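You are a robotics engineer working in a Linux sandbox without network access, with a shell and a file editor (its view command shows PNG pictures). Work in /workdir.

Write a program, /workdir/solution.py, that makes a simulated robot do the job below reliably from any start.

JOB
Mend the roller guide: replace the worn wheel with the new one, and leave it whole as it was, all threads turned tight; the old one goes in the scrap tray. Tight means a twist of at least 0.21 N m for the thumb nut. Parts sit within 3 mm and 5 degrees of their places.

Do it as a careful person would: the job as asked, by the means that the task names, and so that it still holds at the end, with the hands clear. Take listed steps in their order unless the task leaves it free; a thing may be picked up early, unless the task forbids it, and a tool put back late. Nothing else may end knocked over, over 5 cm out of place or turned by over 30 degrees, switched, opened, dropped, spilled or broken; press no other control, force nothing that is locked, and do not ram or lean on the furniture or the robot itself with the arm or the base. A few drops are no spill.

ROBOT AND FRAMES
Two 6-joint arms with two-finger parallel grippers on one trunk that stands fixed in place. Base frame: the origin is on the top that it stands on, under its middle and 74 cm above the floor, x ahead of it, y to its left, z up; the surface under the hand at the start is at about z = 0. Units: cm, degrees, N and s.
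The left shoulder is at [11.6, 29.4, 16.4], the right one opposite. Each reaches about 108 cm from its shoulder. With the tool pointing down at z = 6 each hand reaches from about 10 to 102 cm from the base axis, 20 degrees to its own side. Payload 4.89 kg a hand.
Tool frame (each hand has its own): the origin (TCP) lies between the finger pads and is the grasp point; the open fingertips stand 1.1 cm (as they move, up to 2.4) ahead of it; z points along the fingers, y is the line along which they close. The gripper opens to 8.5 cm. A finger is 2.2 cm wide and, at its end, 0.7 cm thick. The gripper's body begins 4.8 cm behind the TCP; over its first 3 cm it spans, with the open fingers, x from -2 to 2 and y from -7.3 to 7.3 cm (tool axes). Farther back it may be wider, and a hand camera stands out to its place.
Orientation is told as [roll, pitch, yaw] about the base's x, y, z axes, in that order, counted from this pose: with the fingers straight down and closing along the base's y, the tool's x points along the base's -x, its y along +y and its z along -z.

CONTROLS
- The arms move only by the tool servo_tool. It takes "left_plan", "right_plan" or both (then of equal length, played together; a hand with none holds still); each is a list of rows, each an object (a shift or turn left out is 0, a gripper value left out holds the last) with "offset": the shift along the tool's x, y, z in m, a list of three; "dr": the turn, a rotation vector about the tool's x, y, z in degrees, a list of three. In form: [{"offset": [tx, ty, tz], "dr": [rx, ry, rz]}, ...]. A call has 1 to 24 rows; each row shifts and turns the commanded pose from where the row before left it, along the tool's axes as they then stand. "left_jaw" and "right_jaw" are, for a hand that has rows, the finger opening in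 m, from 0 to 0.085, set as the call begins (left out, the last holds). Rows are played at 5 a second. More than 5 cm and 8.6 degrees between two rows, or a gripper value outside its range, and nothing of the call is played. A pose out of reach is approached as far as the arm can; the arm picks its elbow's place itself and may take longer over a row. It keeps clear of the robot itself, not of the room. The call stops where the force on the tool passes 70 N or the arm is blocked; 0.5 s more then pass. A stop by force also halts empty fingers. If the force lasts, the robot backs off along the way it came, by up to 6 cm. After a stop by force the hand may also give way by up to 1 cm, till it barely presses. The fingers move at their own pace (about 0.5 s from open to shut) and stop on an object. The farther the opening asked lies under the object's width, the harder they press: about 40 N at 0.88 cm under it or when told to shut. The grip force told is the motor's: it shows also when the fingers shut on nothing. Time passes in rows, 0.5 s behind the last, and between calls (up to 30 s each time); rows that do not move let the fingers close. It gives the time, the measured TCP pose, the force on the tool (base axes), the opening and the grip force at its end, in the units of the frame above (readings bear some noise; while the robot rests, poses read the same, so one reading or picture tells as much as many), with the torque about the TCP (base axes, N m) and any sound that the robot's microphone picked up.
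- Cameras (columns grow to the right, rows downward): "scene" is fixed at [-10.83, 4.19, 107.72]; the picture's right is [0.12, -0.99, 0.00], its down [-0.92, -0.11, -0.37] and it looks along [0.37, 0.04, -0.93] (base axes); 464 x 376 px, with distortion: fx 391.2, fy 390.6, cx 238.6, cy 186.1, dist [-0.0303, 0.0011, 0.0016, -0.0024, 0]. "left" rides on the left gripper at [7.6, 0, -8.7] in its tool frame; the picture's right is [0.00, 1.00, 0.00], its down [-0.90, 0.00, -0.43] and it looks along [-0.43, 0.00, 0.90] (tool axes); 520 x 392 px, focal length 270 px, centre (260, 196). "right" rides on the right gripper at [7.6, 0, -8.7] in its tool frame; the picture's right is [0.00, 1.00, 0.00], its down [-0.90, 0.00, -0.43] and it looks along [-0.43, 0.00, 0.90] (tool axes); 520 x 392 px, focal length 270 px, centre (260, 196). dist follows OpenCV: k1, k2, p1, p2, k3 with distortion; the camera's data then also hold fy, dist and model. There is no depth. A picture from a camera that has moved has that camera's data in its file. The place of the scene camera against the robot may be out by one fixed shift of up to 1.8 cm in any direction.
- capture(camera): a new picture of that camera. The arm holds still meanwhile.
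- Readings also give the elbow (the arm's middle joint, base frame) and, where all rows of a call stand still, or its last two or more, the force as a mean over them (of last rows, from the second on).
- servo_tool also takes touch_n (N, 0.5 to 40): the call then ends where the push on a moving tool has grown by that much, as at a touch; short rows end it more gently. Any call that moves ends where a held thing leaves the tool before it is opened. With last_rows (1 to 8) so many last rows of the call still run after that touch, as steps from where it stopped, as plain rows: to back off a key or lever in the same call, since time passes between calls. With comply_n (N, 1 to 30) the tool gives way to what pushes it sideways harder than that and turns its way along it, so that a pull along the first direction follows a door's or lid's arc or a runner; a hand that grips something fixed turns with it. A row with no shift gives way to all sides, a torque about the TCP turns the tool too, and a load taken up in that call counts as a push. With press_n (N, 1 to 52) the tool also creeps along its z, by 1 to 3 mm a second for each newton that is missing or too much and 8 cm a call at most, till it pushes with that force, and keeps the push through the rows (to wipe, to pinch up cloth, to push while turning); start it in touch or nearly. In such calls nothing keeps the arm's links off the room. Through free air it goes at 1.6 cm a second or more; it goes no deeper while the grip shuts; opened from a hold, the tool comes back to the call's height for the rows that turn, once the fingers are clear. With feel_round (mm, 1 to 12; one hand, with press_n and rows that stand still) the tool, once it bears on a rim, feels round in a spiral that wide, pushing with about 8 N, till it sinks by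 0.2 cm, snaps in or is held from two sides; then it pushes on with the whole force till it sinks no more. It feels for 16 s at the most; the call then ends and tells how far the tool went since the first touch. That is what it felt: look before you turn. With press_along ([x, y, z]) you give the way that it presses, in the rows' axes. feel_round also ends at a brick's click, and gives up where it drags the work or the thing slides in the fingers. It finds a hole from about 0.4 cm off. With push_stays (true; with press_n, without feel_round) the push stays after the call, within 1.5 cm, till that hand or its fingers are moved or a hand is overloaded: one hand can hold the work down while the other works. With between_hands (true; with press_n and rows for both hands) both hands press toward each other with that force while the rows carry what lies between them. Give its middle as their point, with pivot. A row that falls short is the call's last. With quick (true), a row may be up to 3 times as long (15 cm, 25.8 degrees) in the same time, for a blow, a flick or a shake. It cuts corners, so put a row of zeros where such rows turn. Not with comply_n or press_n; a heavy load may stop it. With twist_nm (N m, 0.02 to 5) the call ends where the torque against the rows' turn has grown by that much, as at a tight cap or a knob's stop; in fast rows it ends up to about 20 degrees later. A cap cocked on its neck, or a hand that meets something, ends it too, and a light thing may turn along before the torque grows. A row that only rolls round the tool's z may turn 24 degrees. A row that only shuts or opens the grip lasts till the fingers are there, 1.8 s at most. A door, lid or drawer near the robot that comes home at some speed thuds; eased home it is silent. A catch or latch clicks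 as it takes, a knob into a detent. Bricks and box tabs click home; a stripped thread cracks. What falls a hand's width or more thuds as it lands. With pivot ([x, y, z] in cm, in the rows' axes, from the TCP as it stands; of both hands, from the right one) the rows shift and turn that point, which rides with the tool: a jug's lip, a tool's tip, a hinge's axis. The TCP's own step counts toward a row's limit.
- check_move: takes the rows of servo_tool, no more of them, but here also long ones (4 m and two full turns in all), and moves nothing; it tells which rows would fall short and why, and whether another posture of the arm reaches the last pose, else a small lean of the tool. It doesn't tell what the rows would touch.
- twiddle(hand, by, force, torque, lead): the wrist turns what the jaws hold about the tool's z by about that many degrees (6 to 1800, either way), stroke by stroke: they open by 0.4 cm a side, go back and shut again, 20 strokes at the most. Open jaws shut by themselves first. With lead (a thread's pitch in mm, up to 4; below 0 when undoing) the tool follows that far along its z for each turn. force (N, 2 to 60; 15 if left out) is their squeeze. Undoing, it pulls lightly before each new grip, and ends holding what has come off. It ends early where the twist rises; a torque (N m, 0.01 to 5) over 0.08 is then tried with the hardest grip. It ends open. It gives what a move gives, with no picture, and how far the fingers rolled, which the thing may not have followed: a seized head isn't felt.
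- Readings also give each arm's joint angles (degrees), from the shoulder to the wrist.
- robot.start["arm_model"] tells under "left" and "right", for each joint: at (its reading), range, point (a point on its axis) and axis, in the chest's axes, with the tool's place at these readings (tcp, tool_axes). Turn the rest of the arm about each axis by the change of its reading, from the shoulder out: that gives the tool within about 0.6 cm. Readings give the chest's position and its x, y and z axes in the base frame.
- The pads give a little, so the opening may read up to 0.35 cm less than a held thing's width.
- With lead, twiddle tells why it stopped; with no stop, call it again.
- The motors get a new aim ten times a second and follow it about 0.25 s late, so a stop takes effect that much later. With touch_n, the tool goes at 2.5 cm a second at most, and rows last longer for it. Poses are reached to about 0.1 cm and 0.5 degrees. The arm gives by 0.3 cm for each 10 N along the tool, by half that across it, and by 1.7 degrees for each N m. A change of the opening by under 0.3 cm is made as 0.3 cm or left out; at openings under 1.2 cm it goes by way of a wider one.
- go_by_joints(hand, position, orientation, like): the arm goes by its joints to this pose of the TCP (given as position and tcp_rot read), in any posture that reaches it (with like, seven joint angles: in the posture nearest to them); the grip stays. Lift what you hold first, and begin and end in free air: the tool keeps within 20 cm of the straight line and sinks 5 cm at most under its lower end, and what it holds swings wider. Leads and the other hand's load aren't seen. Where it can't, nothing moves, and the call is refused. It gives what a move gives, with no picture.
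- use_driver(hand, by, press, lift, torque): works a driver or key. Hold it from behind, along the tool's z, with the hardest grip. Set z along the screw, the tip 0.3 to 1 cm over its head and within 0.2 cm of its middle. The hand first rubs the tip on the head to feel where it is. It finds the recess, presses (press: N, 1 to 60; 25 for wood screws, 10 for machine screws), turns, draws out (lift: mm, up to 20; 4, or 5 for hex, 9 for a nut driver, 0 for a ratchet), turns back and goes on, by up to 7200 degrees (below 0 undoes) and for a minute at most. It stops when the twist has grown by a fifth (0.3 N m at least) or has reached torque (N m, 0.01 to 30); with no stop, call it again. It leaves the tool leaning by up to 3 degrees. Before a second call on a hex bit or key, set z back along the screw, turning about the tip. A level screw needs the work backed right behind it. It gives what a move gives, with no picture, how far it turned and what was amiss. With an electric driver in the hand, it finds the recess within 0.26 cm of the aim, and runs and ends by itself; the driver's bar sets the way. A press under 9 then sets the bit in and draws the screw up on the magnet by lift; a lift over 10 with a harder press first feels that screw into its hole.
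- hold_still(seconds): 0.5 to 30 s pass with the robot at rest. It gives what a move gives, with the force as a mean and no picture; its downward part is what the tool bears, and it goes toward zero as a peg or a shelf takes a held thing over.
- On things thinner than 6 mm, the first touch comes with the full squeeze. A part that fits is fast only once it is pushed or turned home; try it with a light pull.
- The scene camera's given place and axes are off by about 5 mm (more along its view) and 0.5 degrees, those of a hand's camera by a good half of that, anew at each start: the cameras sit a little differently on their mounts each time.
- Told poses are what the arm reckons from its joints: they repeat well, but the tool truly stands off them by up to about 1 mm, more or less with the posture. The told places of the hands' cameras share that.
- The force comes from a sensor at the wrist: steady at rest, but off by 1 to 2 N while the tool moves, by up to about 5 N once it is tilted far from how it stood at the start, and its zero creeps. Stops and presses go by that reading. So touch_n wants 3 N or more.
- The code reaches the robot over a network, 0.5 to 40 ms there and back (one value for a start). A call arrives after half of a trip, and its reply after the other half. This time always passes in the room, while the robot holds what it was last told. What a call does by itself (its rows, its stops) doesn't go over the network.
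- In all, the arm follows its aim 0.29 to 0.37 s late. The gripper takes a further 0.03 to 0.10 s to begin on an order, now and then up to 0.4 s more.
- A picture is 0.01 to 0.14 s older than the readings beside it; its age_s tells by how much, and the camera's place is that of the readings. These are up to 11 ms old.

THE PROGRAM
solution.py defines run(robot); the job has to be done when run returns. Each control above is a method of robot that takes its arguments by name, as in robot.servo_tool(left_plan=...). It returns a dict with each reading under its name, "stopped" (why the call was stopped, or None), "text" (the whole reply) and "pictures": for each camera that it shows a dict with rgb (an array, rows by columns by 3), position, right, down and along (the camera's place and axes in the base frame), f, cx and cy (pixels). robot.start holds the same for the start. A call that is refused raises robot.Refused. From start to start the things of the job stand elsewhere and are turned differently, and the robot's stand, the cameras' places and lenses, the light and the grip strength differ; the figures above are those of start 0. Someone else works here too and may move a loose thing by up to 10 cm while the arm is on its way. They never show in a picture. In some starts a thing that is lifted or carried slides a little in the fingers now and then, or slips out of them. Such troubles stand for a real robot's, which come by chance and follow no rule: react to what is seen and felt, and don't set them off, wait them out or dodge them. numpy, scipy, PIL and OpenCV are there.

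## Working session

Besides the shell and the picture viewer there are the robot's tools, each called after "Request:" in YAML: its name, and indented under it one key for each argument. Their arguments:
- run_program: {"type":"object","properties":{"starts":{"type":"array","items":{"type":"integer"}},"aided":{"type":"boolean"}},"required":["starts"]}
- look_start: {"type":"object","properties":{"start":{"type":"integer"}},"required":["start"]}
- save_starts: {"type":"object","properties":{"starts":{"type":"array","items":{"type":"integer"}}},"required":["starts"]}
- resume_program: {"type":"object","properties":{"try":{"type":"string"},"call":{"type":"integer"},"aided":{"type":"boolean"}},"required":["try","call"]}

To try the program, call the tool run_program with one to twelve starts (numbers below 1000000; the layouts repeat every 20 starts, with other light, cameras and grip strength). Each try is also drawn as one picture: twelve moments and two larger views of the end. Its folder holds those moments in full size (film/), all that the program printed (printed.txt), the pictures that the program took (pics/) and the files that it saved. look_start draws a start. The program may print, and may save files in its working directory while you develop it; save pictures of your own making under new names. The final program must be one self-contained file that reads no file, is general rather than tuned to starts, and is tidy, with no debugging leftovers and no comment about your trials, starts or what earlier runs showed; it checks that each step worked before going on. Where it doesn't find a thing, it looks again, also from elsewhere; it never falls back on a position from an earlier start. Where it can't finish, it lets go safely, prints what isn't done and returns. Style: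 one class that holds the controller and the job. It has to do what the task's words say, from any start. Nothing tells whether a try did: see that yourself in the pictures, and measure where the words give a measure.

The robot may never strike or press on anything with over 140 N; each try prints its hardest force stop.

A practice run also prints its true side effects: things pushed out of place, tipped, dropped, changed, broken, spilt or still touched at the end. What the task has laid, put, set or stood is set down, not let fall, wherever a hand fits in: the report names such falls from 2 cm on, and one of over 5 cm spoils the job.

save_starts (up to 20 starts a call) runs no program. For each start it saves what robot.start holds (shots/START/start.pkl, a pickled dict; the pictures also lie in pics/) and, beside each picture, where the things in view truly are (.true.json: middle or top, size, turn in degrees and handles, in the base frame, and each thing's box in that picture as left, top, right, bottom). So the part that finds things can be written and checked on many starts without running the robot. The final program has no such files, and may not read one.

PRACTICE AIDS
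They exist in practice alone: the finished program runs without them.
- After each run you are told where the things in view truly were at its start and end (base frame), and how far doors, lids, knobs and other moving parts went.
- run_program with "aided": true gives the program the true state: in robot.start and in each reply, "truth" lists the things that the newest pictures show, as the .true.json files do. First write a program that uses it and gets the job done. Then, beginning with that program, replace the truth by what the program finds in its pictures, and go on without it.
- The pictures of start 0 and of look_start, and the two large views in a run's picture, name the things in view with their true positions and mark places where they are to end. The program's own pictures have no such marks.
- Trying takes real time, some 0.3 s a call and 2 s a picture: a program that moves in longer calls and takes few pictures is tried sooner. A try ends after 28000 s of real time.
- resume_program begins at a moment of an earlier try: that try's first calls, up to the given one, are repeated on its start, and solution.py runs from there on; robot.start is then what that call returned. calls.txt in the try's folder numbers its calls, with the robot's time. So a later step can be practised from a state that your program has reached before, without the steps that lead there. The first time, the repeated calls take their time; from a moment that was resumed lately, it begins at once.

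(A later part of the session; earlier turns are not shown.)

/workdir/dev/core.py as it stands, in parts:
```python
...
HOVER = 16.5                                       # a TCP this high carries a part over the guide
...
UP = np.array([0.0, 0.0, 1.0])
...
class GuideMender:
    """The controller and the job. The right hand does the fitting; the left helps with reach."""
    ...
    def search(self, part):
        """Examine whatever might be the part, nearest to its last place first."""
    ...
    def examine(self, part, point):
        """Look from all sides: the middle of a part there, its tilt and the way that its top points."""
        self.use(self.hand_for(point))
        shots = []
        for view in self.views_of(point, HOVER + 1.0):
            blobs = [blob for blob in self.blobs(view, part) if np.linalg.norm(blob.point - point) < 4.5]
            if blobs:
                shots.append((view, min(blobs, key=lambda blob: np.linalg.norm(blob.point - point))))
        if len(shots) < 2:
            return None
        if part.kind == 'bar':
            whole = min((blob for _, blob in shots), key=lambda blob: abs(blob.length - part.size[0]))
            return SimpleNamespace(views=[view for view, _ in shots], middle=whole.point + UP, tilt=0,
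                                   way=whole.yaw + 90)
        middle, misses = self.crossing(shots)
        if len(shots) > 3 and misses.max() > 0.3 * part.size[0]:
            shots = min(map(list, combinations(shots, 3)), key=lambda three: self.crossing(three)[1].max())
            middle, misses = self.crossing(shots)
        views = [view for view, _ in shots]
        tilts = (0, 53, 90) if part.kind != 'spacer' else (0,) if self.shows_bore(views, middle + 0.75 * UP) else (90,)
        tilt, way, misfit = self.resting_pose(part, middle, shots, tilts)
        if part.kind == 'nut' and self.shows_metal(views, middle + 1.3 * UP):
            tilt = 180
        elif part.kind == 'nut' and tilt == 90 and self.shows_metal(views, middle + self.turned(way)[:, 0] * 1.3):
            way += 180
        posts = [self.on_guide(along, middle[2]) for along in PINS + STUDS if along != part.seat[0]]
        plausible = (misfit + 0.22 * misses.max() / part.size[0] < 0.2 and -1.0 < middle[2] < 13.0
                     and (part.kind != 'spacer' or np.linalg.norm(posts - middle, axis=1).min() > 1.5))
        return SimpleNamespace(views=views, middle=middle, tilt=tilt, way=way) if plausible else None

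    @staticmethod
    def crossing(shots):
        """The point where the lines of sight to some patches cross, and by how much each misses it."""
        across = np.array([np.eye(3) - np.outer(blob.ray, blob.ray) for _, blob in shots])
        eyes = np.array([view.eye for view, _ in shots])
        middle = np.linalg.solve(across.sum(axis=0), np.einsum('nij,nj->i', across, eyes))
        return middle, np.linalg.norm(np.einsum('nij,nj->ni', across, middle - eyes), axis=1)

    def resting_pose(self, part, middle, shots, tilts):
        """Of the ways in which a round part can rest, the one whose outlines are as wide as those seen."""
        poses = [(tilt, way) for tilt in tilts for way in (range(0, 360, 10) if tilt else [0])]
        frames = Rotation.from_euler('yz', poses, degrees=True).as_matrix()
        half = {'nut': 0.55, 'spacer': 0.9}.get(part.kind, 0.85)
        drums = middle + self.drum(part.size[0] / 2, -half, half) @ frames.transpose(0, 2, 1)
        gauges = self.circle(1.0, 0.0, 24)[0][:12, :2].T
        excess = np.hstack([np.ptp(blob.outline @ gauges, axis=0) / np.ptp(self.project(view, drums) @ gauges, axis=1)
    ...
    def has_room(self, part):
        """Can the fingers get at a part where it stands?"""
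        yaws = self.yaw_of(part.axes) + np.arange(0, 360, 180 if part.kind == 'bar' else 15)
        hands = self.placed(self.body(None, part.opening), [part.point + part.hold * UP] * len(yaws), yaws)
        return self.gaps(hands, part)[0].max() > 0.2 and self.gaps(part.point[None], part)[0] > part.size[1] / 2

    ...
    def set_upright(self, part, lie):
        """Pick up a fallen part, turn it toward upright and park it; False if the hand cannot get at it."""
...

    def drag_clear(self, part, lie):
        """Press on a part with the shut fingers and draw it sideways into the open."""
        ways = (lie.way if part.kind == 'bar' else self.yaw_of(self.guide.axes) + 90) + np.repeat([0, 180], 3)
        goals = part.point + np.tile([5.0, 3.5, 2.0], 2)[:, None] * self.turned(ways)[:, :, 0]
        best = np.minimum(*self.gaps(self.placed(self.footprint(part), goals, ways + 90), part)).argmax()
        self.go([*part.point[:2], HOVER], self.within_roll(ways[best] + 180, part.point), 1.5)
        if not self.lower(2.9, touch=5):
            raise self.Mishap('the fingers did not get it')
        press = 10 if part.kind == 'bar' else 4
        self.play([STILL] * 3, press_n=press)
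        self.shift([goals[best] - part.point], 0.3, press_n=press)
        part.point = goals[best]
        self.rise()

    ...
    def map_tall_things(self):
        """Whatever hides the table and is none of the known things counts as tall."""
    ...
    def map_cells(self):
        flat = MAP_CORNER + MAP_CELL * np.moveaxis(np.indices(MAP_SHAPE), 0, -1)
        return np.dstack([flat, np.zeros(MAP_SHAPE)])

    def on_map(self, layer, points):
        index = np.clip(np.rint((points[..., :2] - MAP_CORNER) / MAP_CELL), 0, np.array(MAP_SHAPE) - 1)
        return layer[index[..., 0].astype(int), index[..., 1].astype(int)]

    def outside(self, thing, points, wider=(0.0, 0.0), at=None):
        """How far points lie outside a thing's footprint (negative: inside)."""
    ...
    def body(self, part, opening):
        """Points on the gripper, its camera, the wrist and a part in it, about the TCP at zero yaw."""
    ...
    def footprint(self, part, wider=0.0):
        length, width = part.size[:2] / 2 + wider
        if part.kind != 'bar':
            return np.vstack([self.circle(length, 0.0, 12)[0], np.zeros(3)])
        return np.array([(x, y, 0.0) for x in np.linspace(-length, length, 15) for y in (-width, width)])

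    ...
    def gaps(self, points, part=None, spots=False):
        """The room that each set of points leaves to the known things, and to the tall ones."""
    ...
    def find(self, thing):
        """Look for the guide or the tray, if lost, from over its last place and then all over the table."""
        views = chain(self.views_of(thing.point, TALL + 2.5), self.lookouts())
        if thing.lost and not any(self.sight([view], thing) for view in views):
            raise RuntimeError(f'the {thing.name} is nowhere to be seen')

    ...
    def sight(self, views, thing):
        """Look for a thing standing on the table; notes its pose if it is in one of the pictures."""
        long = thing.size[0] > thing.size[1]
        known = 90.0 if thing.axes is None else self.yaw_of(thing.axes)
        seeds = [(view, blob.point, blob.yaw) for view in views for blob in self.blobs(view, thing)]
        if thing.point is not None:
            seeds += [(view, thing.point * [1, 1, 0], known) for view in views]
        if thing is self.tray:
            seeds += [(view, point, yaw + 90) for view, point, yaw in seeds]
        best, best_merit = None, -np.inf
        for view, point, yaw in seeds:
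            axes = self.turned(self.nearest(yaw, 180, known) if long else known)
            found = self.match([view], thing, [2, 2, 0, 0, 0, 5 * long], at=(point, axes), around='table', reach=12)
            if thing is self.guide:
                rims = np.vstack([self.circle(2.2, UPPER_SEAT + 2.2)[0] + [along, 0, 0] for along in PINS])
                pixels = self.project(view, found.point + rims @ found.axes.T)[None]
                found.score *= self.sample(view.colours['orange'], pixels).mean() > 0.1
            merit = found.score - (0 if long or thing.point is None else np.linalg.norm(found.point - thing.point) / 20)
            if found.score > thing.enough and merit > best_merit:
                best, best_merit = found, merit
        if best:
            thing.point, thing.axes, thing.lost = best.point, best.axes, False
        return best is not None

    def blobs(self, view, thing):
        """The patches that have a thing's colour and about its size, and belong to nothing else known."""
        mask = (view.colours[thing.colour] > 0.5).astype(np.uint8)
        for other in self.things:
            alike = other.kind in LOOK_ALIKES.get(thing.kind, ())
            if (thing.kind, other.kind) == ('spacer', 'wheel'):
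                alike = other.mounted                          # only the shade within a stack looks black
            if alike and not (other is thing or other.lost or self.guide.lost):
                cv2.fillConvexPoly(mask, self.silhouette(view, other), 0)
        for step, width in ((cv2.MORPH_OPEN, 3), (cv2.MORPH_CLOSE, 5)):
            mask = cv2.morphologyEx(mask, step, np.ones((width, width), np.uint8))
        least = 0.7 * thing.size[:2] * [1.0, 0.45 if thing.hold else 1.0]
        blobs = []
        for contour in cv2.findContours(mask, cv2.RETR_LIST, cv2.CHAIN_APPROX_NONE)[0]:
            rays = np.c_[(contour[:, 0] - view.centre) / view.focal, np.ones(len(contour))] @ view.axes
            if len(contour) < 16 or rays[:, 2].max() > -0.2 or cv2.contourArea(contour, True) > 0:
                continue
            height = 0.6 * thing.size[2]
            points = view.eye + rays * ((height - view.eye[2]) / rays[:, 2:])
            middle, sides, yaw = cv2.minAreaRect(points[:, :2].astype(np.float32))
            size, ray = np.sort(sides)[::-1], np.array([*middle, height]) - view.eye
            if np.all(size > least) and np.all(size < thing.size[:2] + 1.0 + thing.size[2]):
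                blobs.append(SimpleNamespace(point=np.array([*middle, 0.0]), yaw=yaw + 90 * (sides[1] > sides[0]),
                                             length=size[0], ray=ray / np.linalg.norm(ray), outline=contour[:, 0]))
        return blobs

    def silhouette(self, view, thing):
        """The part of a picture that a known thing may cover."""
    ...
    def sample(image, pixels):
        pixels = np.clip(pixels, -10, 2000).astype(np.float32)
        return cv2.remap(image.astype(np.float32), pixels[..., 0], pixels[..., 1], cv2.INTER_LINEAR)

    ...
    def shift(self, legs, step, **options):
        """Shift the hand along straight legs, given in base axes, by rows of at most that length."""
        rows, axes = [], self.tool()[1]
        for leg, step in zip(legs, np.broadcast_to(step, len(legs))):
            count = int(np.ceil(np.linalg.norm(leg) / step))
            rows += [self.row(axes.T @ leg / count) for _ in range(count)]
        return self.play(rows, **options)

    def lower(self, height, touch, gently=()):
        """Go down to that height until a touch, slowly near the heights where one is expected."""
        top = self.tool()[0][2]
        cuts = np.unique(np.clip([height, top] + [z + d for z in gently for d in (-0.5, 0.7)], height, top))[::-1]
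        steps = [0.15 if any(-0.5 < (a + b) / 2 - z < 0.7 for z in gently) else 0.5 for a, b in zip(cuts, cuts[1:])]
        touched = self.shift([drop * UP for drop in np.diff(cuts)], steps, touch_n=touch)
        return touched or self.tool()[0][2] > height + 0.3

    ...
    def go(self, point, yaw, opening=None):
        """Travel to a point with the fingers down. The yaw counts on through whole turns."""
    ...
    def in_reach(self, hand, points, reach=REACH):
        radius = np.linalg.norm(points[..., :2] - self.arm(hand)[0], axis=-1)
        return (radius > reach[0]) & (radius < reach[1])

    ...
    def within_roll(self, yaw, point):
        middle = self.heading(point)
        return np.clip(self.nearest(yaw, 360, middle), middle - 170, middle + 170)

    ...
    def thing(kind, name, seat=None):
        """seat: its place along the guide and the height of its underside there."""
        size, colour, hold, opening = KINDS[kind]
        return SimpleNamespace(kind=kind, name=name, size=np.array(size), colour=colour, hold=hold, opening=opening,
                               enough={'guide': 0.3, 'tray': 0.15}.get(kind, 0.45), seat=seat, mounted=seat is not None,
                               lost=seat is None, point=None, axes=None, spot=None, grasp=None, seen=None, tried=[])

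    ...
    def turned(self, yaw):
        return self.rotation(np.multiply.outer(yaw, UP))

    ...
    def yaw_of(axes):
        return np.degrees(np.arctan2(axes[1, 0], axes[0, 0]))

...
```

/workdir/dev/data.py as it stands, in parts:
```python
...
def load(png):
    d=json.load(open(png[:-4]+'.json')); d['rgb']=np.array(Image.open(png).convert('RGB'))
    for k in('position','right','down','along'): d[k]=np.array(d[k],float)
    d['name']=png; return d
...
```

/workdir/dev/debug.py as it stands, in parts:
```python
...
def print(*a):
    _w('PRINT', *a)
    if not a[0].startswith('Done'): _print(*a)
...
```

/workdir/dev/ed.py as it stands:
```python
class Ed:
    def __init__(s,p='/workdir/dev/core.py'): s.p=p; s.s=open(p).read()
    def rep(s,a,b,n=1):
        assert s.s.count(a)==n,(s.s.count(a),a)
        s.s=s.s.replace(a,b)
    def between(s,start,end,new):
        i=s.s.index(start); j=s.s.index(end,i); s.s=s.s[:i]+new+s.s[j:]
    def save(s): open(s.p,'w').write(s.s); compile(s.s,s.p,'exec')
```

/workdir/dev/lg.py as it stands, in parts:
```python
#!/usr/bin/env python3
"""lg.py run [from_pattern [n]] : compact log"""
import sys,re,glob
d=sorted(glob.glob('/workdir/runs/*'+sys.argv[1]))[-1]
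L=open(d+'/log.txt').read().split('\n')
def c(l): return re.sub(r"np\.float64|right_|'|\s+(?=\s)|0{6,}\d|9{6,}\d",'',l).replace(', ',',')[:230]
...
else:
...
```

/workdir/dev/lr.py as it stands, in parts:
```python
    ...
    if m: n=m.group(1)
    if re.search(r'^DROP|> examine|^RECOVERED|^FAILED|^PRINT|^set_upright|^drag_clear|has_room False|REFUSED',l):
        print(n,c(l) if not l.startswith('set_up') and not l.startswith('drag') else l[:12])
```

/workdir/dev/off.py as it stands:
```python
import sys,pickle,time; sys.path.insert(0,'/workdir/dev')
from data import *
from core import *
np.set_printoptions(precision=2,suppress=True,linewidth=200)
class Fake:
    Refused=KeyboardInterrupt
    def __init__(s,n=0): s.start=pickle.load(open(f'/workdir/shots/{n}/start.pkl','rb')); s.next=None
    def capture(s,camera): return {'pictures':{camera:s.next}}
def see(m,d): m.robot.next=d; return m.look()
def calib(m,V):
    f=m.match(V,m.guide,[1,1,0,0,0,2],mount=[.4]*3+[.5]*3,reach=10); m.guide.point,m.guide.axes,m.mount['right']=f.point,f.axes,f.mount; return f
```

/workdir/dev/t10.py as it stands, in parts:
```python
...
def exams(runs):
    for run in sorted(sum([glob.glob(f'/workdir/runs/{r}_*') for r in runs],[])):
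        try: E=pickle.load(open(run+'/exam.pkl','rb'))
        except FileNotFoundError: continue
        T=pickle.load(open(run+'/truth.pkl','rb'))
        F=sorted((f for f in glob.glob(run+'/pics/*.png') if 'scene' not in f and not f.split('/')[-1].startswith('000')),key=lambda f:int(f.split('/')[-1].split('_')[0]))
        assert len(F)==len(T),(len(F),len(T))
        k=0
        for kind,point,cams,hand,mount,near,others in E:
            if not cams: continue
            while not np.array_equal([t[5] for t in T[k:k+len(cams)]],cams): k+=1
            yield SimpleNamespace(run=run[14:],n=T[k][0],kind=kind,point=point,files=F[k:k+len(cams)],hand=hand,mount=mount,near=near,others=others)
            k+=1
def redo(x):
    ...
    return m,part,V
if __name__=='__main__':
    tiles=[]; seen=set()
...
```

View /workdir/dev/m.png

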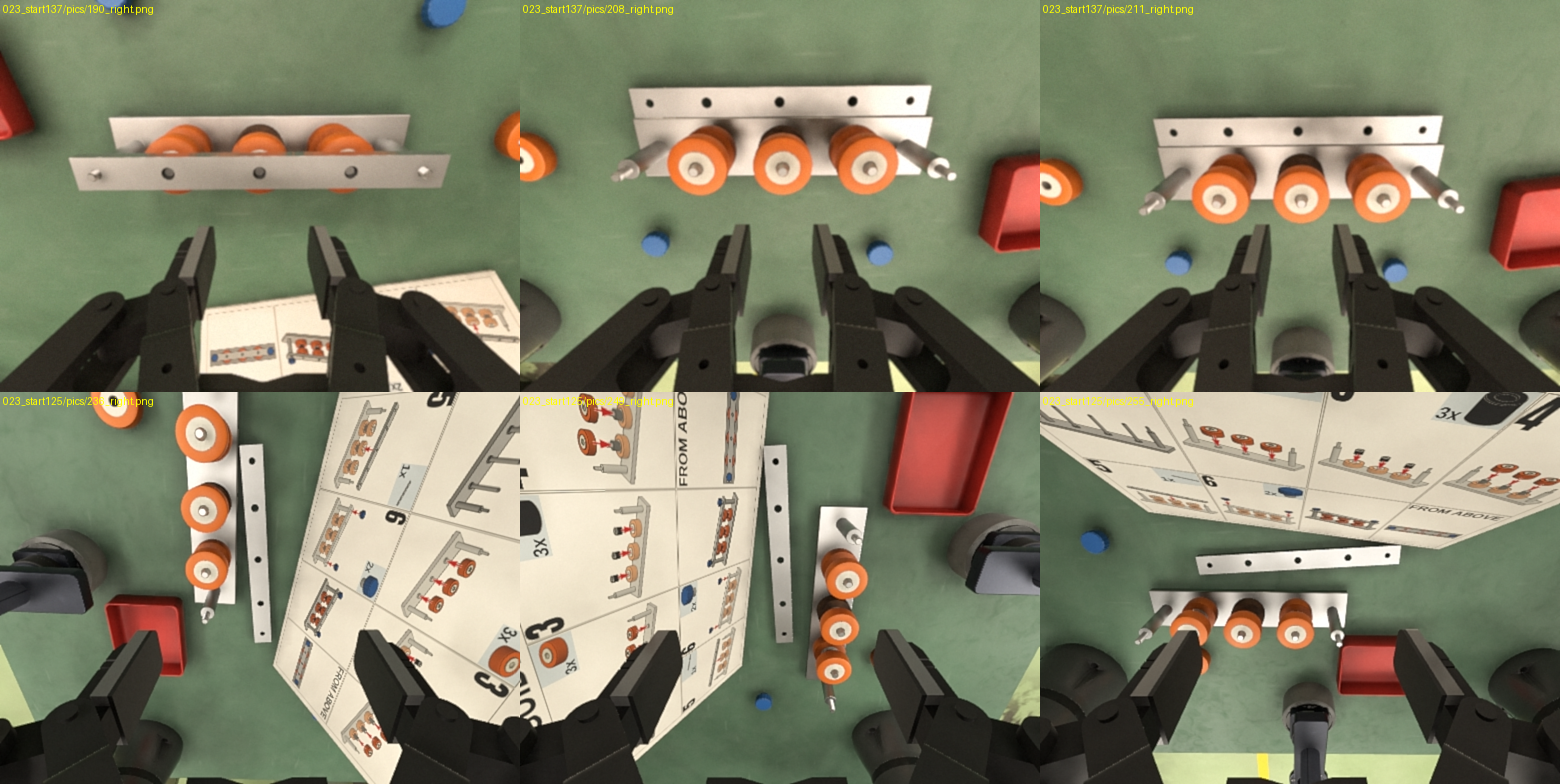

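```bash
cd /workdir; for d in runs/01[3-9]* runs/02[0-3]*; do n=$(grep -c '^drag_clear' $d/log.txt 2>/dev/null); [ "${n:-0}" != 0 ] && echo $d $n $(grep '^drag_clear' $d/log.txt | cut -d' ' -f2,3 | sort | uniq -c | tr '\n' ' '); done; cat dev/t13.py | head -40; python dev/lg.py 023_start125 '^drag_clear' 14 | cut -c1-200
```

```text
runs/013_start0 2 2 tie bar
runs/013_start12 8 8 tie bar
runs/013_start13 4 4 tie bar
runs/013_start14 3 3 tie bar
runs/013_start17 8 8 tie bar
runs/013_start2 9 9 tie bar
runs/013_start5 1 1 tie bar
runs/013_start9 3 3 tie bar
runs/014_start21 1 1 tie bar
runs/014_start34 1 1 tie bar
runs/015_start40 1 1 tie bar
runs/015_start42 11 8 thumb nut 3 tie bar
runs/015_start44 4 2 thumb nut 2 tie bar
runs/015_start45 2 2 worn wheel
runs/015_start49 3 3 spacer view
runs/015_start53 4 1 spacer view 3 tie bar
runs/015_start57 8 3 tie bar 5 worn wheel
runs/020_start60 1 1 thumb nut
runs/020_start62 3 3 new wheel
runs/020_start63 1 1 thumb nut
runs/020_start65 1 1 worn wheel
runs/020_start69 5 4 spacer view 1 tie bar
runs/020_start71 3 3 tie bar
runs/020_start74 1 1 spacer view
runs/022_start101 1 1 thumb nut
runs/022_start107 1 1 tie bar
runs/022_start109 1 1 spacer view
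runs/022_start110 10 1 new wheel 9 tie bar
runs/022_start112 1 1 spacer view
runs/022_start114 2 1 new wheel 1 tie bar
runs/022_start115 3 1 spacer view 2 tie bar
runs/022_start118 5 2 thumb nut 2 tie bar 1 upper wheel
runs/023_start120 1 1 spacer view
runs/023_start122 1 1 tie bar
runs/023_start125 1 1 tie bar
runs/023_start129 1 1 tie bar
runs/023_start130 2 1 tie bar 1 upper wheel
runs/023_start133 2 1 new wheel 1 tie bar
runs/023_start135 1 1 tie bar
runs/023_start137 8 8 tie bar
from off import *
import cv2,copy
rng=np.random.default_rng(0); bad=0; n=0; far=0
for s in (5,12,9,0):
    m=GuideMender(Fake(s)); P=pics(f'008_start{s}')
    wanted=[m.guide,m.tray,m.new]
    for d in P:
        if d['position'][2]>38:
            v=see(m,d); wanted=[t for t in wanted if not m.sight([v],t)]
        else: see(m,d)
    cells=m.map_cells()
    base=m.bare|(m.outside(m.tray,cells)<4)|(m.outside(m.new,cells)<3)
    for k in range(25):
        g=m.guide.point
        while True:
            m.tray.point=np.array([g[0]+rng.uniform(-14,14),g[1]-rng.uniform(22,35),0]); m.tray.axes=m.turned(90+rng.uniform(-35,35))
            m.new.point=np.array([g[0]+rng.uniform(-15,12),g[1]+rng.uniform(-5,30),0])
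            if m.outside(m.guide,m.new.point)>5 and m.on_map(base,m.new.point) and m.tray.point[0]>10: break
        m.bare=base&(m.outside(m.tray,cells)>1.0)&(m.outside(m.new,cells)>0.7)
        m.map_tall_things(); parts=[m.bar]+m.rollers[3:5]+m.nuts
        for p in parts: p.spot=None
        ok=[m.choose_spot(p) for p in parts]; n+=1
        if not all(ok): bad+=1; print(s,'NO SPOT',ok,m.tray.point,m.new.point)
        else:
            # overlap of reserved spots
            gap=min(m.gaps(m.placed(m.footprint(p),[p.spot[0]],[p.spot[1]]),p,True)[0][0] for p in parts)
            w=min(m.wrist_room('right',p.spot[0][None])[0] for p in parts)
            if gap<1.5 or w<-9: print(s,'tight',round(gap,1),round(w,1),m.tray.point[:2],m.new.point[:2],[p.spot[0][:2].tolist() for p in parts])
print(n,bad, m.arm('left'),m.arm('right'))
drag_clear tie bar view 
 # 202 352.5 r 24 {jaw: 0.015} [27.96,3.89,20.87] [0.3,-0.1,99.9] F [-0.3,-0.3,0.8] T [0.07,-0.06,0.02] w 1.48 0.1 
 # 203 355.4 r 11 {jaw: 0.015} [27.92,2.0,16.47] [0.0,-0.4,-174.2] F [0.2,-0.6,0.6] T [0.1,0.04,0.03] w 1.48 0.0 
 # 204 356.3 r 1 [27.93,2.0,16.45] [0.0,-0.4,-174.3] F [0.21,-0.53,0.51] T [0.1,0.03,0.01] w 1.48 0.1 
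 # 205 361.8 r 24 {touch_n: 5} [27.92,2.04,4.98] [0.0,-0.4,-174.3] F [0.2,-0.5,0.2] T [0.09,0.04,0.02] w 1.48 0.1 
 # 206 363.4 r 4 {touch_n: 5} [27.91,2.04,3.58] [0.0,-0.3,-174.3] F [0.5,-0.3,0.9] T [0.04,0.06,0.02] w 1.48 0.1 STOP 
 # 207 364.7 r 3 {press_n: 10} [27.9,2.04,3.57] [0.0,-0.2,-174.3] F [-1.6,-1.99,8.76] T [0.01,0.0,0.0] w 1.48 0.1 
 # 208 366.8 r 7 {press_n: 10} [29.86,2.28,3.56] [-0.1,-0.3,-174.3] F [-4.9,-1.3,10.4] T [0.01,-0.02,0.01] w 1.48 0.4 
 # 209 368.7 r 6 [29.94,2.18,16.15] [-0.2,-0.2,-174.3] F [0.3,-0.5,-0.4] T [0.07,0.06,0.0] w 1.48 0.1 
 # 210 check every row is in reach
 # 211 372.1 r 13 {jaw: 0.085} [30.15,-3.91,30.51] [-0.1,-0.2,91.3] F [0.5,-0.4,-0.3] T [0.07,0.11,0.01] w 8.53 0.1 
 # 212 372.9 r 1 [30.16,-3.9,30.5] [-0.1,-0.2,91.3] F [0.65,-0.48,-0.21] T [0.1,0.15,0.01] w 8.53 0.0 
 # 213 capture
 # 214 check every row is in reach
```

```bash
cd /workdir/dev; python - <<'E'
from ed import Ed
e=Ed()
e.between('    def drag_clear(self, part, lie):','        if not self.lower(2.9, touch=5):','''    def way_out(self, part, lie):
        """Where a part can be drawn to leave room for a grasp, and the yaw of the hand that draws it."""
        def room(shape, yaw):
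            return np.minimum(*self.gaps(goals[..., None, :] + shape @ self.turned(yaw).T, part))

        ways = self.yaw_of(self.guide.axes) + np.arange(0, 360, 15)
        lengths = np.arange(0.0, 4.5 + part.size[0] / 2)[:, None]
        goals = part.point + lengths[..., None] * self.turned(ways)[..., 0]
        foot, hand = room(self.footprint(part), lie.way), self.body(None, part.opening) + part.hold * UP
        scrape = np.minimum.accumulate(foot) - min(foot[0, 0], 0.5)
        grasp = np.maximum(room(hand, lie.way), room(hand, lie.way + 180))
        passage = np.minimum.accumulate([room(self.body(None, 1.5) + 3.0 * UP, yaw) for yaw in ways[::6]], axis=1)
        merit = (np.minimum(foot, 4.0) + np.minimum(grasp, 1.5) + np.minimum(passage, 1.0) + 3 * np.minimum(scrape, 0)
                 - lengths / 10 - 20 * ((lengths < 2.0) | ~self.in_reach(self.hand, goals)))
        side, length, way = np.unravel_index(merit.argmax(), merit.shape)
        return goals[length, way], ways[6 * side]

    def drag_clear(self, part, lie):
        """Press on a part with the shut fingers and draw it into the open."""
        goal, yaw = self.way_out(part, lie)
        self.go([*part.point[:2], HOVER], self.within_roll(yaw, part.point), 1.5)
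''')
e.rep('''        self.shift([goals[best] - part.point], 0.3, press_n=press)
        part.point = goals[best]
''','''        self.shift([goal - part.point], 0.3, press_n=press)
        part.point = goal
''')
e.rep('''            return SimpleNamespace(views=[view for view, _ in shots], middle=whole.point + UP, tilt=0,
                                   way=whole.yaw + 90)''','''            return SimpleNamespace(views=[view for view, _ in shots], middle=whole.point + UP, tilt=0, way=whole.yaw)''')
e.rep('''                found.score *= self.sample(view.colours['orange'], pixels).mean() > 0.1
''','''                orange = self.sample(view.colours['orange'], pixels).mean()
                found.score = (found.score + max(orange - 0.5, 0.0)) * (orange > 0.1)
''')
e.rep('''                cv2.fillConvexPoly(mask, self.silhouette(view, other), 0)
''','''                cv2.fillConvexPoly(mask, self.silhouette(view, other), 0)
        height = 0.6 * thing.size[2]
        if thing.kind == 'bar':                                # what stands about may be as pale
            mask &= self.on_map(self.tall, self.at_height(view, np.indices(mask.T.shape).T, height)) > 0.0
''')
e.rep('''            rays = np.c_[(contour[:, 0] - view.centre) / view.focal, np.ones(len(contour))] @ view.axes
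            if len(contour) < 16 or rays[:, 2].max() > -0.2 or cv2.contourArea(contour, True) > 0:
                continue
            height = 0.6 * thing.size[2]
            points = view.eye + rays * ((height - view.eye[2]) / rays[:, 2:])
            middle, sides, yaw = cv2.minAreaRect(points[:, :2].astype(np.float32))
''','''            if len(contour) < 16 or cv2.contourArea(contour, True) > 0:
                continue
            middle, sides, yaw = cv2.minAreaRect(np.float32(self.at_height(view, contour[:, 0], height)[:, :2]))
''')
e.rep('''    @staticmethod
    def colour(view, name):''','''    @staticmethod
    def at_height(view, pixels, height):
        """The points at that height which these pixels show; very far off for those near the horizon."""
        rays = (pixels - view.centre) / view.focal @ view.axes[:2] + view.axes[2]
        return view.eye + rays * (height - view.eye[2]) / np.where(rays[..., 2:] < -0.2, rays[..., 2:], -0.01)

    @staticmethod
    def colour(view, name):''')
e.save()
E
cat > t15.py <<'E'
from t10 import *
import re
def world(run):
    m=GuideMender(Fake(0)); F=sorted((f for f in glob.glob(run+'/pics/*.png') if 'scene' not in f and not f.split('/')[-1].startswith('000')),key=lambda f:int(f.split('/')[-1].split('_')[0]))
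    return m,F
cache={}
def setup(x):
    run='/workdir/runs/'+x.run
    if run not in cache:
        m,F=world(run); wanted=[m.guide,m.tray,m.new]; n=0
        for f in F:
            d=load(f); v=see(m,d)
            if d['position'][2]>38: wanted=[t for t in wanted if not m.sight([v],t)]
            else:
                n+=1
                if n==6: break
        m.map_tall_things(); cache[run]=(m.tall,m.bare)
    m,part,V=redo(x); m.tall=cache[run][0]; m.things=x.others; m.tray=x.others[1]
    part.seat=(0.0,4.1) if x.kind!='nut' else (13.2,9.4)
    return m,part,V
if __name__=='__main__':
  for x in exams(sys.argv[1:]):
    L=open(f'/workdir/runs/{x.run}/log.txt').read()
    i=L.index(f'  # {x.n} capture'); j=L.index('> examine',i); k=L.find('> examine',j+10)
    seg=L[j:k if k>0 else None]; m1=re.search(r'\n(drag_clear|set_upright[^\n]*\n(?:  #[^\n]*check[^\n]*\n)*drag_clear|pick_up|close_in|park)',seg)
    if not (m1 and 'drag_clear' in m1.group(1)): continue
    m,part,V=setup(x); lie=m.examine(part,x.point)
    if lie is None: print(x.run,x.n,x.kind,'no lie',x.near); continue
    part.point=lie.middle*[1,1,0]; part.lost=True
    if lie.tilt==0: m.sight(lie.views,part)
    t=time.time(); goal,yaw=m.way_out(part,lie); t=time.time()-t
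    G=m.guide; loc=lambda p:((p-G.point)@G.axes)[:2].round(1)
    p0=part.point; part.point=goal; part.axes=m.turned(lie.way)
    print(x.run,x.n,x.kind,'tilt',lie.tilt,'way',round(lie.way-m.yaw_of(G.axes))%360,loc(p0),'->',loc(goal),'yaw',round(yaw-m.yaw_of(G.axes)),'room',m.has_room(part),'tall',m.on_map(m.tall,goal).round(1),round(t,2))
E
python t15.py 020 021 022 023
```

```text
020_start60 673 nut tilt 90 way 150 [ 2.  -6.7] -> [-3.2 -9.7] yaw 270 room True tall 5.9 0.01
020_start62 390 wheel tilt 0 way 270 [2.5 5. ] -> [7.4 9.9] yaw 270 room True tall 17.8 0.02
020_start62 417 wheel tilt 0 way 270 [2.6 5.3] -> [ 7.5 10.3] yaw 270 room True tall 17.4 0.02
020_start62 444 wheel tilt 0 way 270 [2.7 5.7] -> [ 7.7 10.7] yaw 270 room True tall 17.4 0.02
020_start63 107 nut tilt 90 way 250 [-13.9   5.1] -> [-13.9   9.1] yaw 90 room True tall 16.8 0.02
020_start65 593 worn wheel tilt 53 way 340 [5.4 9.7] -> [ 9.7 12.2] yaw 270 room True tall 13.1 0.02
020_start69 971 spacer no lie []
020_start69 1193 spacer no lie []
020_start69 1221 spacer no lie []
020_start69 1442 spacer no lie []
020_start69 2081 bar tilt 0 way 2 [4.4 9.4] -> [ 5.2 12.3] yaw 270 room True tall 10.4 0.04
020_start71 415 bar tilt 0 way 359 [0.8 4.4] -> [ 2.9 12.1] yaw 90 room True tall 13.6 0.03
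020_start71 442 bar tilt 0 way 0 [1.2 8. ] -> [ 1.2 12. ] yaw 270 room True tall 13.2 0.03
020_start71 789 bar tilt 0 way 358 [1.2 8.7] -> [ 3.2 12.2] yaw 270 room True tall 13.6 0.03
020_start74 751 spacer tilt 0 way 270 [-13.1   5.8] -> [-17.5   8.3] yaw 270 room True tall 13.0 0.01
022_start101 107 nut tilt 53 way 90 [-13.3  -6.2] -> [-18.3  -6.2] yaw 90 room True tall 9.9 0.02
022_start107 762 bar tilt 0 way 350 [1.8 9.8] -> [ 3.3 12.4] yaw 270 room True tall 13.7 0.04
022_start109 269 spacer tilt 0 way 270 [-13.3  -4.7] -> [-18.1  -6. ] yaw 270 room True tall 5.0 0.01
022_start110 350 bar tilt 0 way 13 [13.2 -6. ] -> [20.  -7.9] yaw 90 room True tall 10.7 0.03
022_start110 382 bar tilt 0 way 14 [ 14.4 -10.6] -> [25.  -7.8] yaw 0 room True tall 12.2 0.03
022_start110 413 bar tilt 0 way 15 [13.3 -6. ] -> [25.3 -6. ] yaw 90 room True tall 13.7 0.03
022_start110 570 wheel tilt 53 way 100 [-1.7  6.4] -> [-4.5  9.2] yaw 270 room True tall 11.1 0.01
022_start110 809 bar tilt 0 way 13 [12.5 -9. ] -> [26.5 -9. ] yaw 0 room True tall 11.0 0.03
022_start110 839 bar tilt 0 way 14 [11.7 -5.6] -> [27.7 -5.6] yaw 180 room True tall 14.7 0.03
022_start110 870 bar tilt 0 way 14 [ 12.9 -10.3] -> [22.6 -7.7] yaw 0 room True tall 11.7 0.03
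022_start110 938 bar tilt 0 way 16 [11.9 -5.7] -> [25.9 -5.7] yaw 90 room True tall 14.4 0.03
022_start110 969 bar tilt 0 way 14 [ 13.2 -10.4] -> [22.9 -7.8] yaw 0 room True tall 11.8 0.03
022_start110 1000 bar tilt 0 way 15 [12.1 -5.8] -> [26.1 -5.8] yaw 90 room True tall 13.9 0.03
022_start112 353 spacer tilt 0 way 270 [5.8 4.4] -> [8.3 8.7] yaw 90 room True tall 8.6 0.01
022_start114 456 wheel tilt 0 way 270 [11.   5.5] -> [11.   8.5] yaw 270 room True tall 14.2 0.02
022_start114 659 bar tilt 0 way 359 [ 0.3 10.1] -> [ 0.8 12. ] yaw 270 room True tall 11.3 0.03
022_start115 246 bar tilt 0 way 0 [ 0.5 -4.7] -> [ -1.6 -12.5] yaw 270 room True tall 12.0 0.04
022_start115 275 bar tilt 0 way 0 [ 0.4 -9.6] -> [ -1.1 -12.2] yaw 90 room True tall 12.5 0.04
022_start115 488 spacer tilt 90 way 80 [-1.5  4.7] -> [-5.1  8.3] yaw 270 room True tall 16.5 0.01
022_start118 119 nut tilt 180 way 271 [-14.1  -2.8] -> [-18.4  -7.1] yaw 90 room True tall 12.6 0.01
022_start118 147 nut tilt 180 way 271 [-14.1  -2.9] -> [-19.3  -5.9] yaw 90 room True tall 13.4 0.01
022_start118 413 bar tilt 0 way 359 [ 0.1 -9. ] -> [  0.1 -12. ] yaw 90 room True tall 12.0 0.03
022_start118 678 wheel tilt 0 way 271 [4.6 6.2] -> [8.1 9.7] yaw 270 room True tall 11.3 0.02
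022_start118 784 bar tilt 0 way 358 [ 0.5 -9.2] -> [ -0.2 -12.1] yaw 90 room True tall 12.0 0.03
023_start120 392 spacer tilt 0 way 270 [-9.8  4.9] -> [-7.8  8.4] yaw 90 room True tall 11.5 0.01
023_start122 447 bar tilt 0 way 0 [ 0.8 -7.9] -> [  0.8 -11.9] yaw 90 room True tall 11.0 0.04
023_start125 186 bar tilt 0 way 6 [-7.9 -6.5] -> [-5.3 -8. ] yaw 270 room False tall 5.5 0.04
023_start129 319 bar tilt 0 way 1 [3.2 6.6] -> [ 4.7 12.4] yaw 270 room True tall 10.0 0.03
023_start130 335 wheel no lie []
023_start130 724 bar tilt 0 way 329 [-17.6  -4.5] -> [-21.6  -4.5] yaw 90 room True tall 18.1 0.04
023_start133 381 bar tilt 0 way 6 [3.9 9.8] -> [ 5.4 12.4] yaw 270 room True tall 10.6 0.03
023_start133 526 wheel tilt 0 way 270 [ 5.6 -5.9] -> [ 3.6 -9.4] yaw 90 room True tall 11.0 0.01
023_start135 414 bar tilt 0 way 357 [ 0.7 -8.5] -> [ -0.3 -12.4] yaw 90 room True tall 12.0 0.03
023_start137 192 bar tilt 0 way 0 [-0.4  5.1] -> [-3.4 10.3] yaw 90 room False tall 17.7 0.03
023_start137 219 bar tilt 0 way 0 [-1.5  5. ] -> [-3.  10.8] yaw 90 room True tall 17.1 0.03
023_start137 246 bar tilt 0 way 359 [-0.4  5.1] -> [-3.4 10.3] yaw 90 room False tall 17.7 0.04
023_start137 273 bar tilt 0 way 0 [-0.   4.7] -> [-3.   9.9] yaw 90 room False tall 18.1 0.03
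023_start137 300 bar tilt 0 way 0 [-0.   4.7] -> [-3.   9.9] yaw 90 room False tall 18.1 0.03
023_start137 327 bar tilt 0 way 359 [-0.3  5.1] -> [-3.3 10.3] yaw 90 room False tall 17.7 0.03
023_start137 354 bar tilt 0 way 0 [-1.4  5. ] -> [-2.9 10.8] yaw 90 room True tall 17.1 0.03
023_start137 381 bar tilt 0 way 0 [0.  4.7] -> [-3.   9.9] yaw 90 room False tall 18.1 0.03
```

```bash
cd /workdir/dev; cat > t16.py <<'E'
from t15 import *
for x in exams(['023']):
    if (x.run,x.n)!=('023_start125',186): continue
    m,part,V=setup(x); lie=m.examine(part,x.point); part.point=lie.middle*[1,1,0]; part.lost=True; m.sight(lie.views,part)
    print(m.guide.point,m.yaw_of(m.guide.axes),part.point,lie.way,[(t.name,t.point) for t in m.things if not t.mounted])
    for way in (-105,-90,-75,75,90,105):
        goals=part.point+np.arange(0,20,2.)[:,None]*m.turned(way)[:,0]
        g=lambda s,y:np.array(m.gaps(goals[:,None]+s@m.turned(y).T,part)).round(1)
        print(way,'foot\n',g(m.footprint(part),lie.way))
        if abs(way)==90:
            for t in (0,180): print(' grasp\n',g(m.body(None,5.0)+2.6*UP,lie.way+t))
            for t in (0,90,180,270): print(' pass',t,'\n',g(m.body(None,1.5)+3*UP,t))
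    im=np.dstack([(m.tall<=0)*255]*3).astype(np.uint8)
    c=m.map_cells()
    for t in m.things:
        if not t.mounted and t.point is not None: im[m.outside(t,c)<0]=(255,128,0)
    im[m.outside(part,c)<0]=(0,200,255)
    Image.fromarray(im[::-1,::-1]).resize((1040,800),0).save('m.png')
E
python t16.py
```

```text
[21.55  9.84  0.  ] 89.88898738478989 [28.03  1.95  0.  ] 95.91343688964844 [('roller guide', array([21.55,  9.84,  0.  ])), ('scrap tray', array([ 10.79, -11.71,   0.  ])), ('new wheel', array([11.07, 20.71,  0.  ])), ('thumb nut 1', array([ 41.57, -29.08,   0.  ])), ('thumb nut 2', array([32.51, 31.  ,  0.  ]))]
-105 foot
 [[ 0.3 -0.2 -0.7 -1.2 -1.7 -2.2 -2.8 -3.1 -2.8 -2.3]
 [ 2.   2.   2.5  3.   4.   4.5  5.3  6.   6.8  7.5]]
-90 foot
 [[0.3 0.3 0.3 0.3 0.3 0.3 0.3 0.4 0.4 0.4]
 [2.  1.5 1.5 1.6 2.  2.  2.  2.5 2.5 2.9]]
 grasp
 [[-2.6 -2.6 -2.5 -2.4 -0.6  0.9  1.1  2.8  4.3  4.4]
 [-1.1 -1.5 -1.5 -2.  -2.1 -2.5 -2.5 -3.  -3.  -3. ]]
 grasp
 [[-2.6 -2.6 -2.5 -2.4 -0.6  0.3  0.3  0.3  0.3  0.7]
 [-1.1 -1.5 -1.5 -2.  -2.1 -2.5 -2.5 -3.  -3.  -3. ]]
 pass 0 
 [[-1.8 -1.8 -1.8 -1.8 -1.6  0.4  1.9  1.9  2.2  3.6]
 [ 1.6  1.5  1.   1.   0.7  0.5  0.5 -0.5 -0.5  0.5]]
 pass 90 
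 [[-2.4 -2.4 -2.4 -2.4 -1.   1.   1.4  2.7  4.2  4.5]
 [-1.5 -1.5 -1.8 -2.  -2.5 -2.5 -2.7 -3.  -3.2 -3. ]]
 pass 180 
 [[-0.7 -0.7 -0.7 -0.7 -0.7  0.4  1.9  1.9  2.2  3.6]
 [-4.  -4.  -4.3 -4.5 -4.9 -5.  -5.3 -5.5 -5.3 -5.5]]
 pass 270 
 [[-2.4 -2.4 -2.4 -2.4 -1.   1.   1.3  1.3  1.3  1.4]
 [-1.5 -1.5 -1.8 -2.  -2.5 -2.5 -2.7 -3.  -3.2 -3. ]]
-75 foot
 [[ 0.3  0.8  1.4  1.9  2.4  2.9  3.5  4.   4.5  4.5]
 [ 2.   1.   0.5 -0.5 -0.5 -1.  -1.  -1.4 -1.8 -1.8]]
75 foot
 [[ 0.3  0.8  1.4  1.9  2.4  3.1  1.3 -0.4 -0.8 -0.6]
 [ 2.   1.5  1.5  1.   1.   0.5  0.5 -0.5 -0.5 -1. ]]
90 foot
 [[0.3 0.3 0.3 0.3 0.3 0.5 0.7 1.  1.2 1.4]
 [2.  2.  2.5 2.5 2.9 3.  3.5 3.5 3.8 4. ]]
 grasp
 [[-2.6 -2.6 -2.6 -2.6 -2.6 -2.6 -2.6 -2.6 -2.6 -2.6]
 [-1.1 -1.  -0.7 -0.5 -0.5  0.5  0.7  1.   1.   1.5]]
 grasp
 [[-2.6 -2.6 -2.6 -2.6 -2.6 -2.6 -2.6 -2.6 -2.6 -2.6]
 [-1.1 -1.  -0.7 -0.5 -0.5  0.5  0.7  1.   1.   1.5]]
 pass 0 
 [[-1.8 -1.8 -1.8 -1.8 -1.8 -1.8 -1.8 -1.8 -1.8 -1.8]
 [ 1.6  2.   2.   2.5  2.5  3.   3.   3.5  3.6  4. ]]
 pass 90 
 [[-2.4 -2.4 -2.4 -2.4 -2.4 -2.4 -2.4 -2.4 -2.4 -2.4]
 [-1.5 -1.  -1.  -0.5 -0.5  0.5  0.5  1.   1.   1.4]]
 pass 180 
 [[-0.7 -0.7 -0.7 -0.7 -0.7 -0.7 -0.7 -0.7 -0.7 -0.7]
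 [-4.  -3.5 -3.5 -3.  -3.  -2.5 -2.5 -2.  -2.  -1.5]]
 pass 270 
 [[-2.4 -2.4 -2.4 -2.4 -2.4 -2.4 -2.4 -2.4 -2.4 -2.4]
 [-1.5 -1.  -1.  -0.5 -0.5  0.5  0.5  1.   1.   1.4]]
105 foot
 [[ 0.3 -0.2 -0.7 -1.2 -1.5 -1.8 -2.1 -2.4 -2.7 -3. ]
 [ 2.   2.5  3.5  4.   4.8  5.5  6.4  7.   7.7  6.6]]
```

View /workdir/dev/m.png

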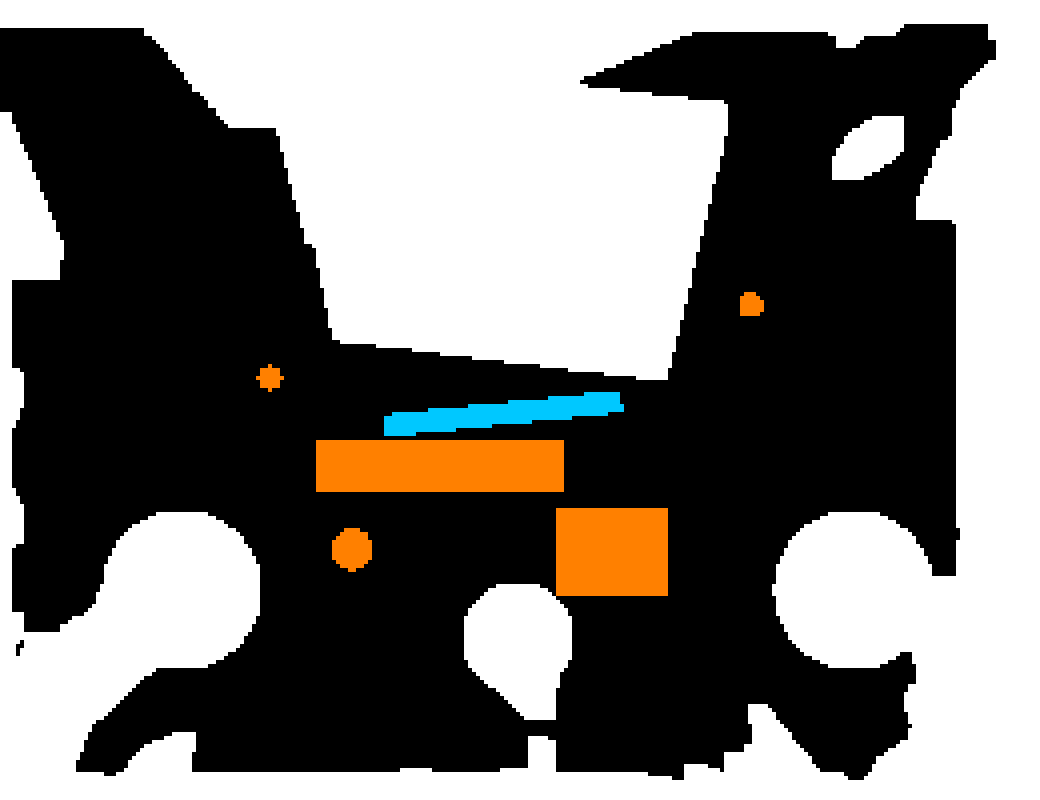

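```bash
cd /workdir/dev; python - <<'E'
from ed import Ed
e=Ed()
e.between('    def way_out(self, part, lie):','    def drag_clear(self, part, lie):','''    def way_out(self, part, lie):
        """Where a part can be drawn to leave room for a grasp, and the yaw of the hand that draws it."""
        def room(shape, yaw, overhang):
            near, tall = self.gaps(goals[..., None, :] + shape @ self.turned(yaw).T, part)
            return np.minimum(near, tall + overhang)

        ways = self.yaw_of(self.guide.axes) + np.arange(0, 360, 15)
        yaws, lengths = ways[::6], np.arange(0.0, 4.5 + part.size[0] / 2)[:, None]
        goals = part.point + lengths[..., None] * self.turned(ways)[..., 0]
        foot, hand = room(self.footprint(part), lie.way, 0.0), self.body(None, part.opening) + part.hold * UP
        grasp = np.maximum(room(hand, lie.way, 3.0), room(hand, lie.way + 180, 3.0))
        passage = np.minimum.accumulate([room(self.body(None, 1.5) + 3.0 * UP, yaw, 3.0) for yaw in yaws], axis=1)
        scrape = np.maximum(min(foot[0, 0], 0.5) - np.minimum.accumulate(foot), 0.0)
        camera_leads = -np.cos(np.radians(yaws[:, None, None] - ways))
        merit = (np.minimum(foot, 4.0) + 2 * np.minimum(grasp, 1.5) + np.minimum(passage, 1.0) + 0.3 * camera_leads
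                 - 3 * scrape - lengths / 10 - 20 * ((lengths < 2.0) | ~self.in_reach(self.hand, goals)))
        yaw, length, way = np.unravel_index(merit.argmax(), merit.shape)
        return goals[length, way], yaws[yaw]

''')
e.save()
E
python t15.py 020 021 022 023 | grep -v 'no lie' | cut -c1-110
```

```text
020_start60 673 nut tilt 90 way 150 [ 2.  -6.7] -> [ -2.3 -11. ] yaw 270 room True tall 4.2 0.01
020_start62 390 wheel tilt 0 way 270 [2.5 5. ] -> [7.4 9.9] yaw 270 room True tall 17.8 0.02
020_start62 417 wheel tilt 0 way 270 [2.6 5.3] -> [ 7.5 10.3] yaw 270 room True tall 17.4 0.02
020_start62 444 wheel tilt 0 way 270 [2.7 5.7] -> [ 7.7 10.7] yaw 270 room True tall 17.4 0.02
020_start63 107 nut tilt 90 way 250 [-13.9   5.1] -> [-13.9   9.1] yaw 270 room True tall 16.8 0.02
020_start65 593 worn wheel tilt 53 way 340 [5.4 9.7] -> [ 9.  13.2] yaw 270 room True tall 13.1 0.02
020_start69 2081 bar tilt 0 way 2 [4.4 9.4] -> [ 4.4 12.4] yaw 270 room True tall 9.8 0.04
020_start71 415 bar tilt 0 way 359 [0.8 4.4] -> [ 0.8 12.4] yaw 270 room True tall 12.6 0.03
020_start71 442 bar tilt 0 way 0 [1.2 8. ] -> [ 1.2 12. ] yaw 270 room True tall 13.2 0.03
020_start71 789 bar tilt 0 way 358 [1.2 8.7] -> [ 1.2 12.7] yaw 270 room True tall 12.7 0.03
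020_start74 751 spacer tilt 0 way 270 [-13.1   5.8] -> [-13.9   8.7] yaw 270 room True tall 11.8 0.01
022_start101 107 nut tilt 53 way 90 [-13.3  -6.2] -> [-8.9 -8.7] yaw 90 room True tall 9.0 0.02
022_start107 762 bar tilt 0 way 350 [1.8 9.8] -> [ 1.8 12.8] yaw 270 room True tall 12.9 0.04
022_start109 269 spacer tilt 0 way 270 [-13.3  -4.7] -> [-18.1  -6. ] yaw 270 room True tall 5.0 0.01
022_start110 350 bar tilt 0 way 13 [13.2 -6. ] -> [20.  -7.9] yaw 90 room True tall 10.7 0.04
022_start110 382 bar tilt 0 way 14 [ 14.4 -10.6] -> [25.  -7.8] yaw 180 room True tall 12.2 0.04
022_start110 413 bar tilt 0 way 15 [13.3 -6. ] -> [25.3 -6. ] yaw 90 room True tall 13.7 0.04
022_start110 570 wheel tilt 53 way 100 [-1.7  6.4] -> [-5.9 10.6] yaw 270 room True tall 9.3 0.01
022_start110 809 bar tilt 0 way 13 [12.5 -9. ] -> [26.5 -9. ] yaw 90 room True tall 11.0 0.04
022_start110 839 bar tilt 0 way 14 [11.7 -5.6] -> [27.7 -5.6] yaw 180 room True tall 14.7 0.04
022_start110 870 bar tilt 0 way 14 [ 12.9 -10.3] -> [22.6 -7.7] yaw 90 room True tall 11.7 0.04
022_start110 938 bar tilt 0 way 16 [11.9 -5.7] -> [25.9 -5.7] yaw 180 room True tall 14.4 0.04
022_start110 969 bar tilt 0 way 14 [ 13.2 -10.4] -> [22.9 -7.8] yaw 90 room True tall 11.8 0.04
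022_start110 1000 bar tilt 0 way 15 [12.1 -5.8] -> [26.1 -5.8] yaw 90 room True tall 13.9 0.04
022_start112 353 spacer tilt 0 way 270 [5.8 4.4] -> [8.3 8.7] yaw 270 room True tall 8.6 0.01
022_start114 456 wheel tilt 0 way 270 [11.   5.5] -> [11.   8.5] yaw 270 room True tall 14.2 0.02
022_start114 659 bar tilt 0 way 359 [ 0.3 10.1] -> [ 0.3 12.1] yaw 270 room True tall 11.0 0.04
022_start115 246 bar tilt 0 way 0 [ 0.5 -4.7] -> [  0.5 -12.7] yaw 90 room True tall 12.0 0.04
022_start115 275 bar tilt 0 way 0 [ 0.4 -9.6] -> [  0.4 -12.6] yaw 90 room True tall 12.0 0.04
022_start115 488 spacer tilt 90 way 80 [-1.5  4.7] -> [-5.1  8.3] yaw 270 room True tall 16.5 0.01
022_start118 119 nut tilt 180 way 271 [-14.1  -2.8] -> [-18.4  -7.1] yaw 90 room True tall 12.6 0.01
022_start118 147 nut tilt 180 way 271 [-14.1  -2.9] -> [-19.3  -5.9] yaw 90 room True tall 13.4 0.01
022_start118 413 bar tilt 0 way 359 [ 0.1 -9. ] -> [  0.1 -13. ] yaw 90 room True tall 11.0 0.04
022_start118 678 wheel tilt 0 way 271 [4.6 6.2] -> [ 4.6 10.2] yaw 270 room True tall 9.9 0.02
022_start118 784 bar tilt 0 way 358 [ 0.5 -9.2] -> [  0.5 -12.2] yaw 90 room True tall 12.1 0.04
023_start120 392 spacer tilt 0 way 270 [-9.8  4.9] -> [-9.8  8.9] yaw 270 room True tall 11.0 0.01
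023_start122 447 bar tilt 0 way 0 [ 0.8 -7.9] -> [  0.8 -12.9] yaw 90 room True tall 10.2 0.04
023_start125 186 bar tilt 0 way 6 [-7.9 -6.5] -> [-17.9  -6.5] yaw 270 room True tall 5.5 0.03
023_start129 319 bar tilt 0 way 1 [3.2 6.6] -> [ 3.2 12.6] yaw 270 room True tall 9.1 0.03
023_start130 724 bar tilt 0 way 329 [-17.6  -4.5] -> [-21.6  -4.5] yaw 90 room True tall 18.1 0.04
023_start133 381 bar tilt 0 way 6 [3.9 9.8] -> [ 3.9 12.8] yaw 270 room True tall 9.3 0.04
023_start133 526 wheel tilt 0 way 270 [ 5.6 -5.9] -> [ 5.6 -9.9] yaw 90 room True tall 9.7 0.01
023_start135 414 bar tilt 0 way 357 [ 0.7 -8.5] -> [  0.7 -12.5] yaw 90 room True tall 12.0 0.04
023_start137 192 bar tilt 0 way 0 [-0.4  5.1] -> [-4.4 12. ] yaw 270 room True tall 16.4 0.04
023_start137 219 bar tilt 0 way 0 [-1.5  5. ] -> [-5.5 11.9] yaw 270 room True tall 16.6 0.04
023_start137 246 bar tilt 0 way 359 [-0.4  5.1] -> [-4.4 12. ] yaw 270 room True tall 16.4 0.04
023_start137 273 bar tilt 0 way 0 [-0.   4.7] -> [-7.1 11.8] yaw 270 room True tall 16.9 0.04
023_start137 300 bar tilt 0 way 0 [-0.   4.7] -> [-7.1 11.8] yaw 270 room True tall 16.9 0.04
023_start137 327 bar tilt 0 way 359 [-0.3  5.1] -> [-2.1 11.9] yaw 270 room True tall 16.0 0.04
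023_start137 354 bar tilt 0 way 0 [-1.4  5. ] -> [-5.4 11.9] yaw 270 room True tall 16.6 0.03
023_start137 381 bar tilt 0 way 0 [0.  4.7] -> [-7.1 11.8] yaw 270 room True tall 16.9 0.03
```

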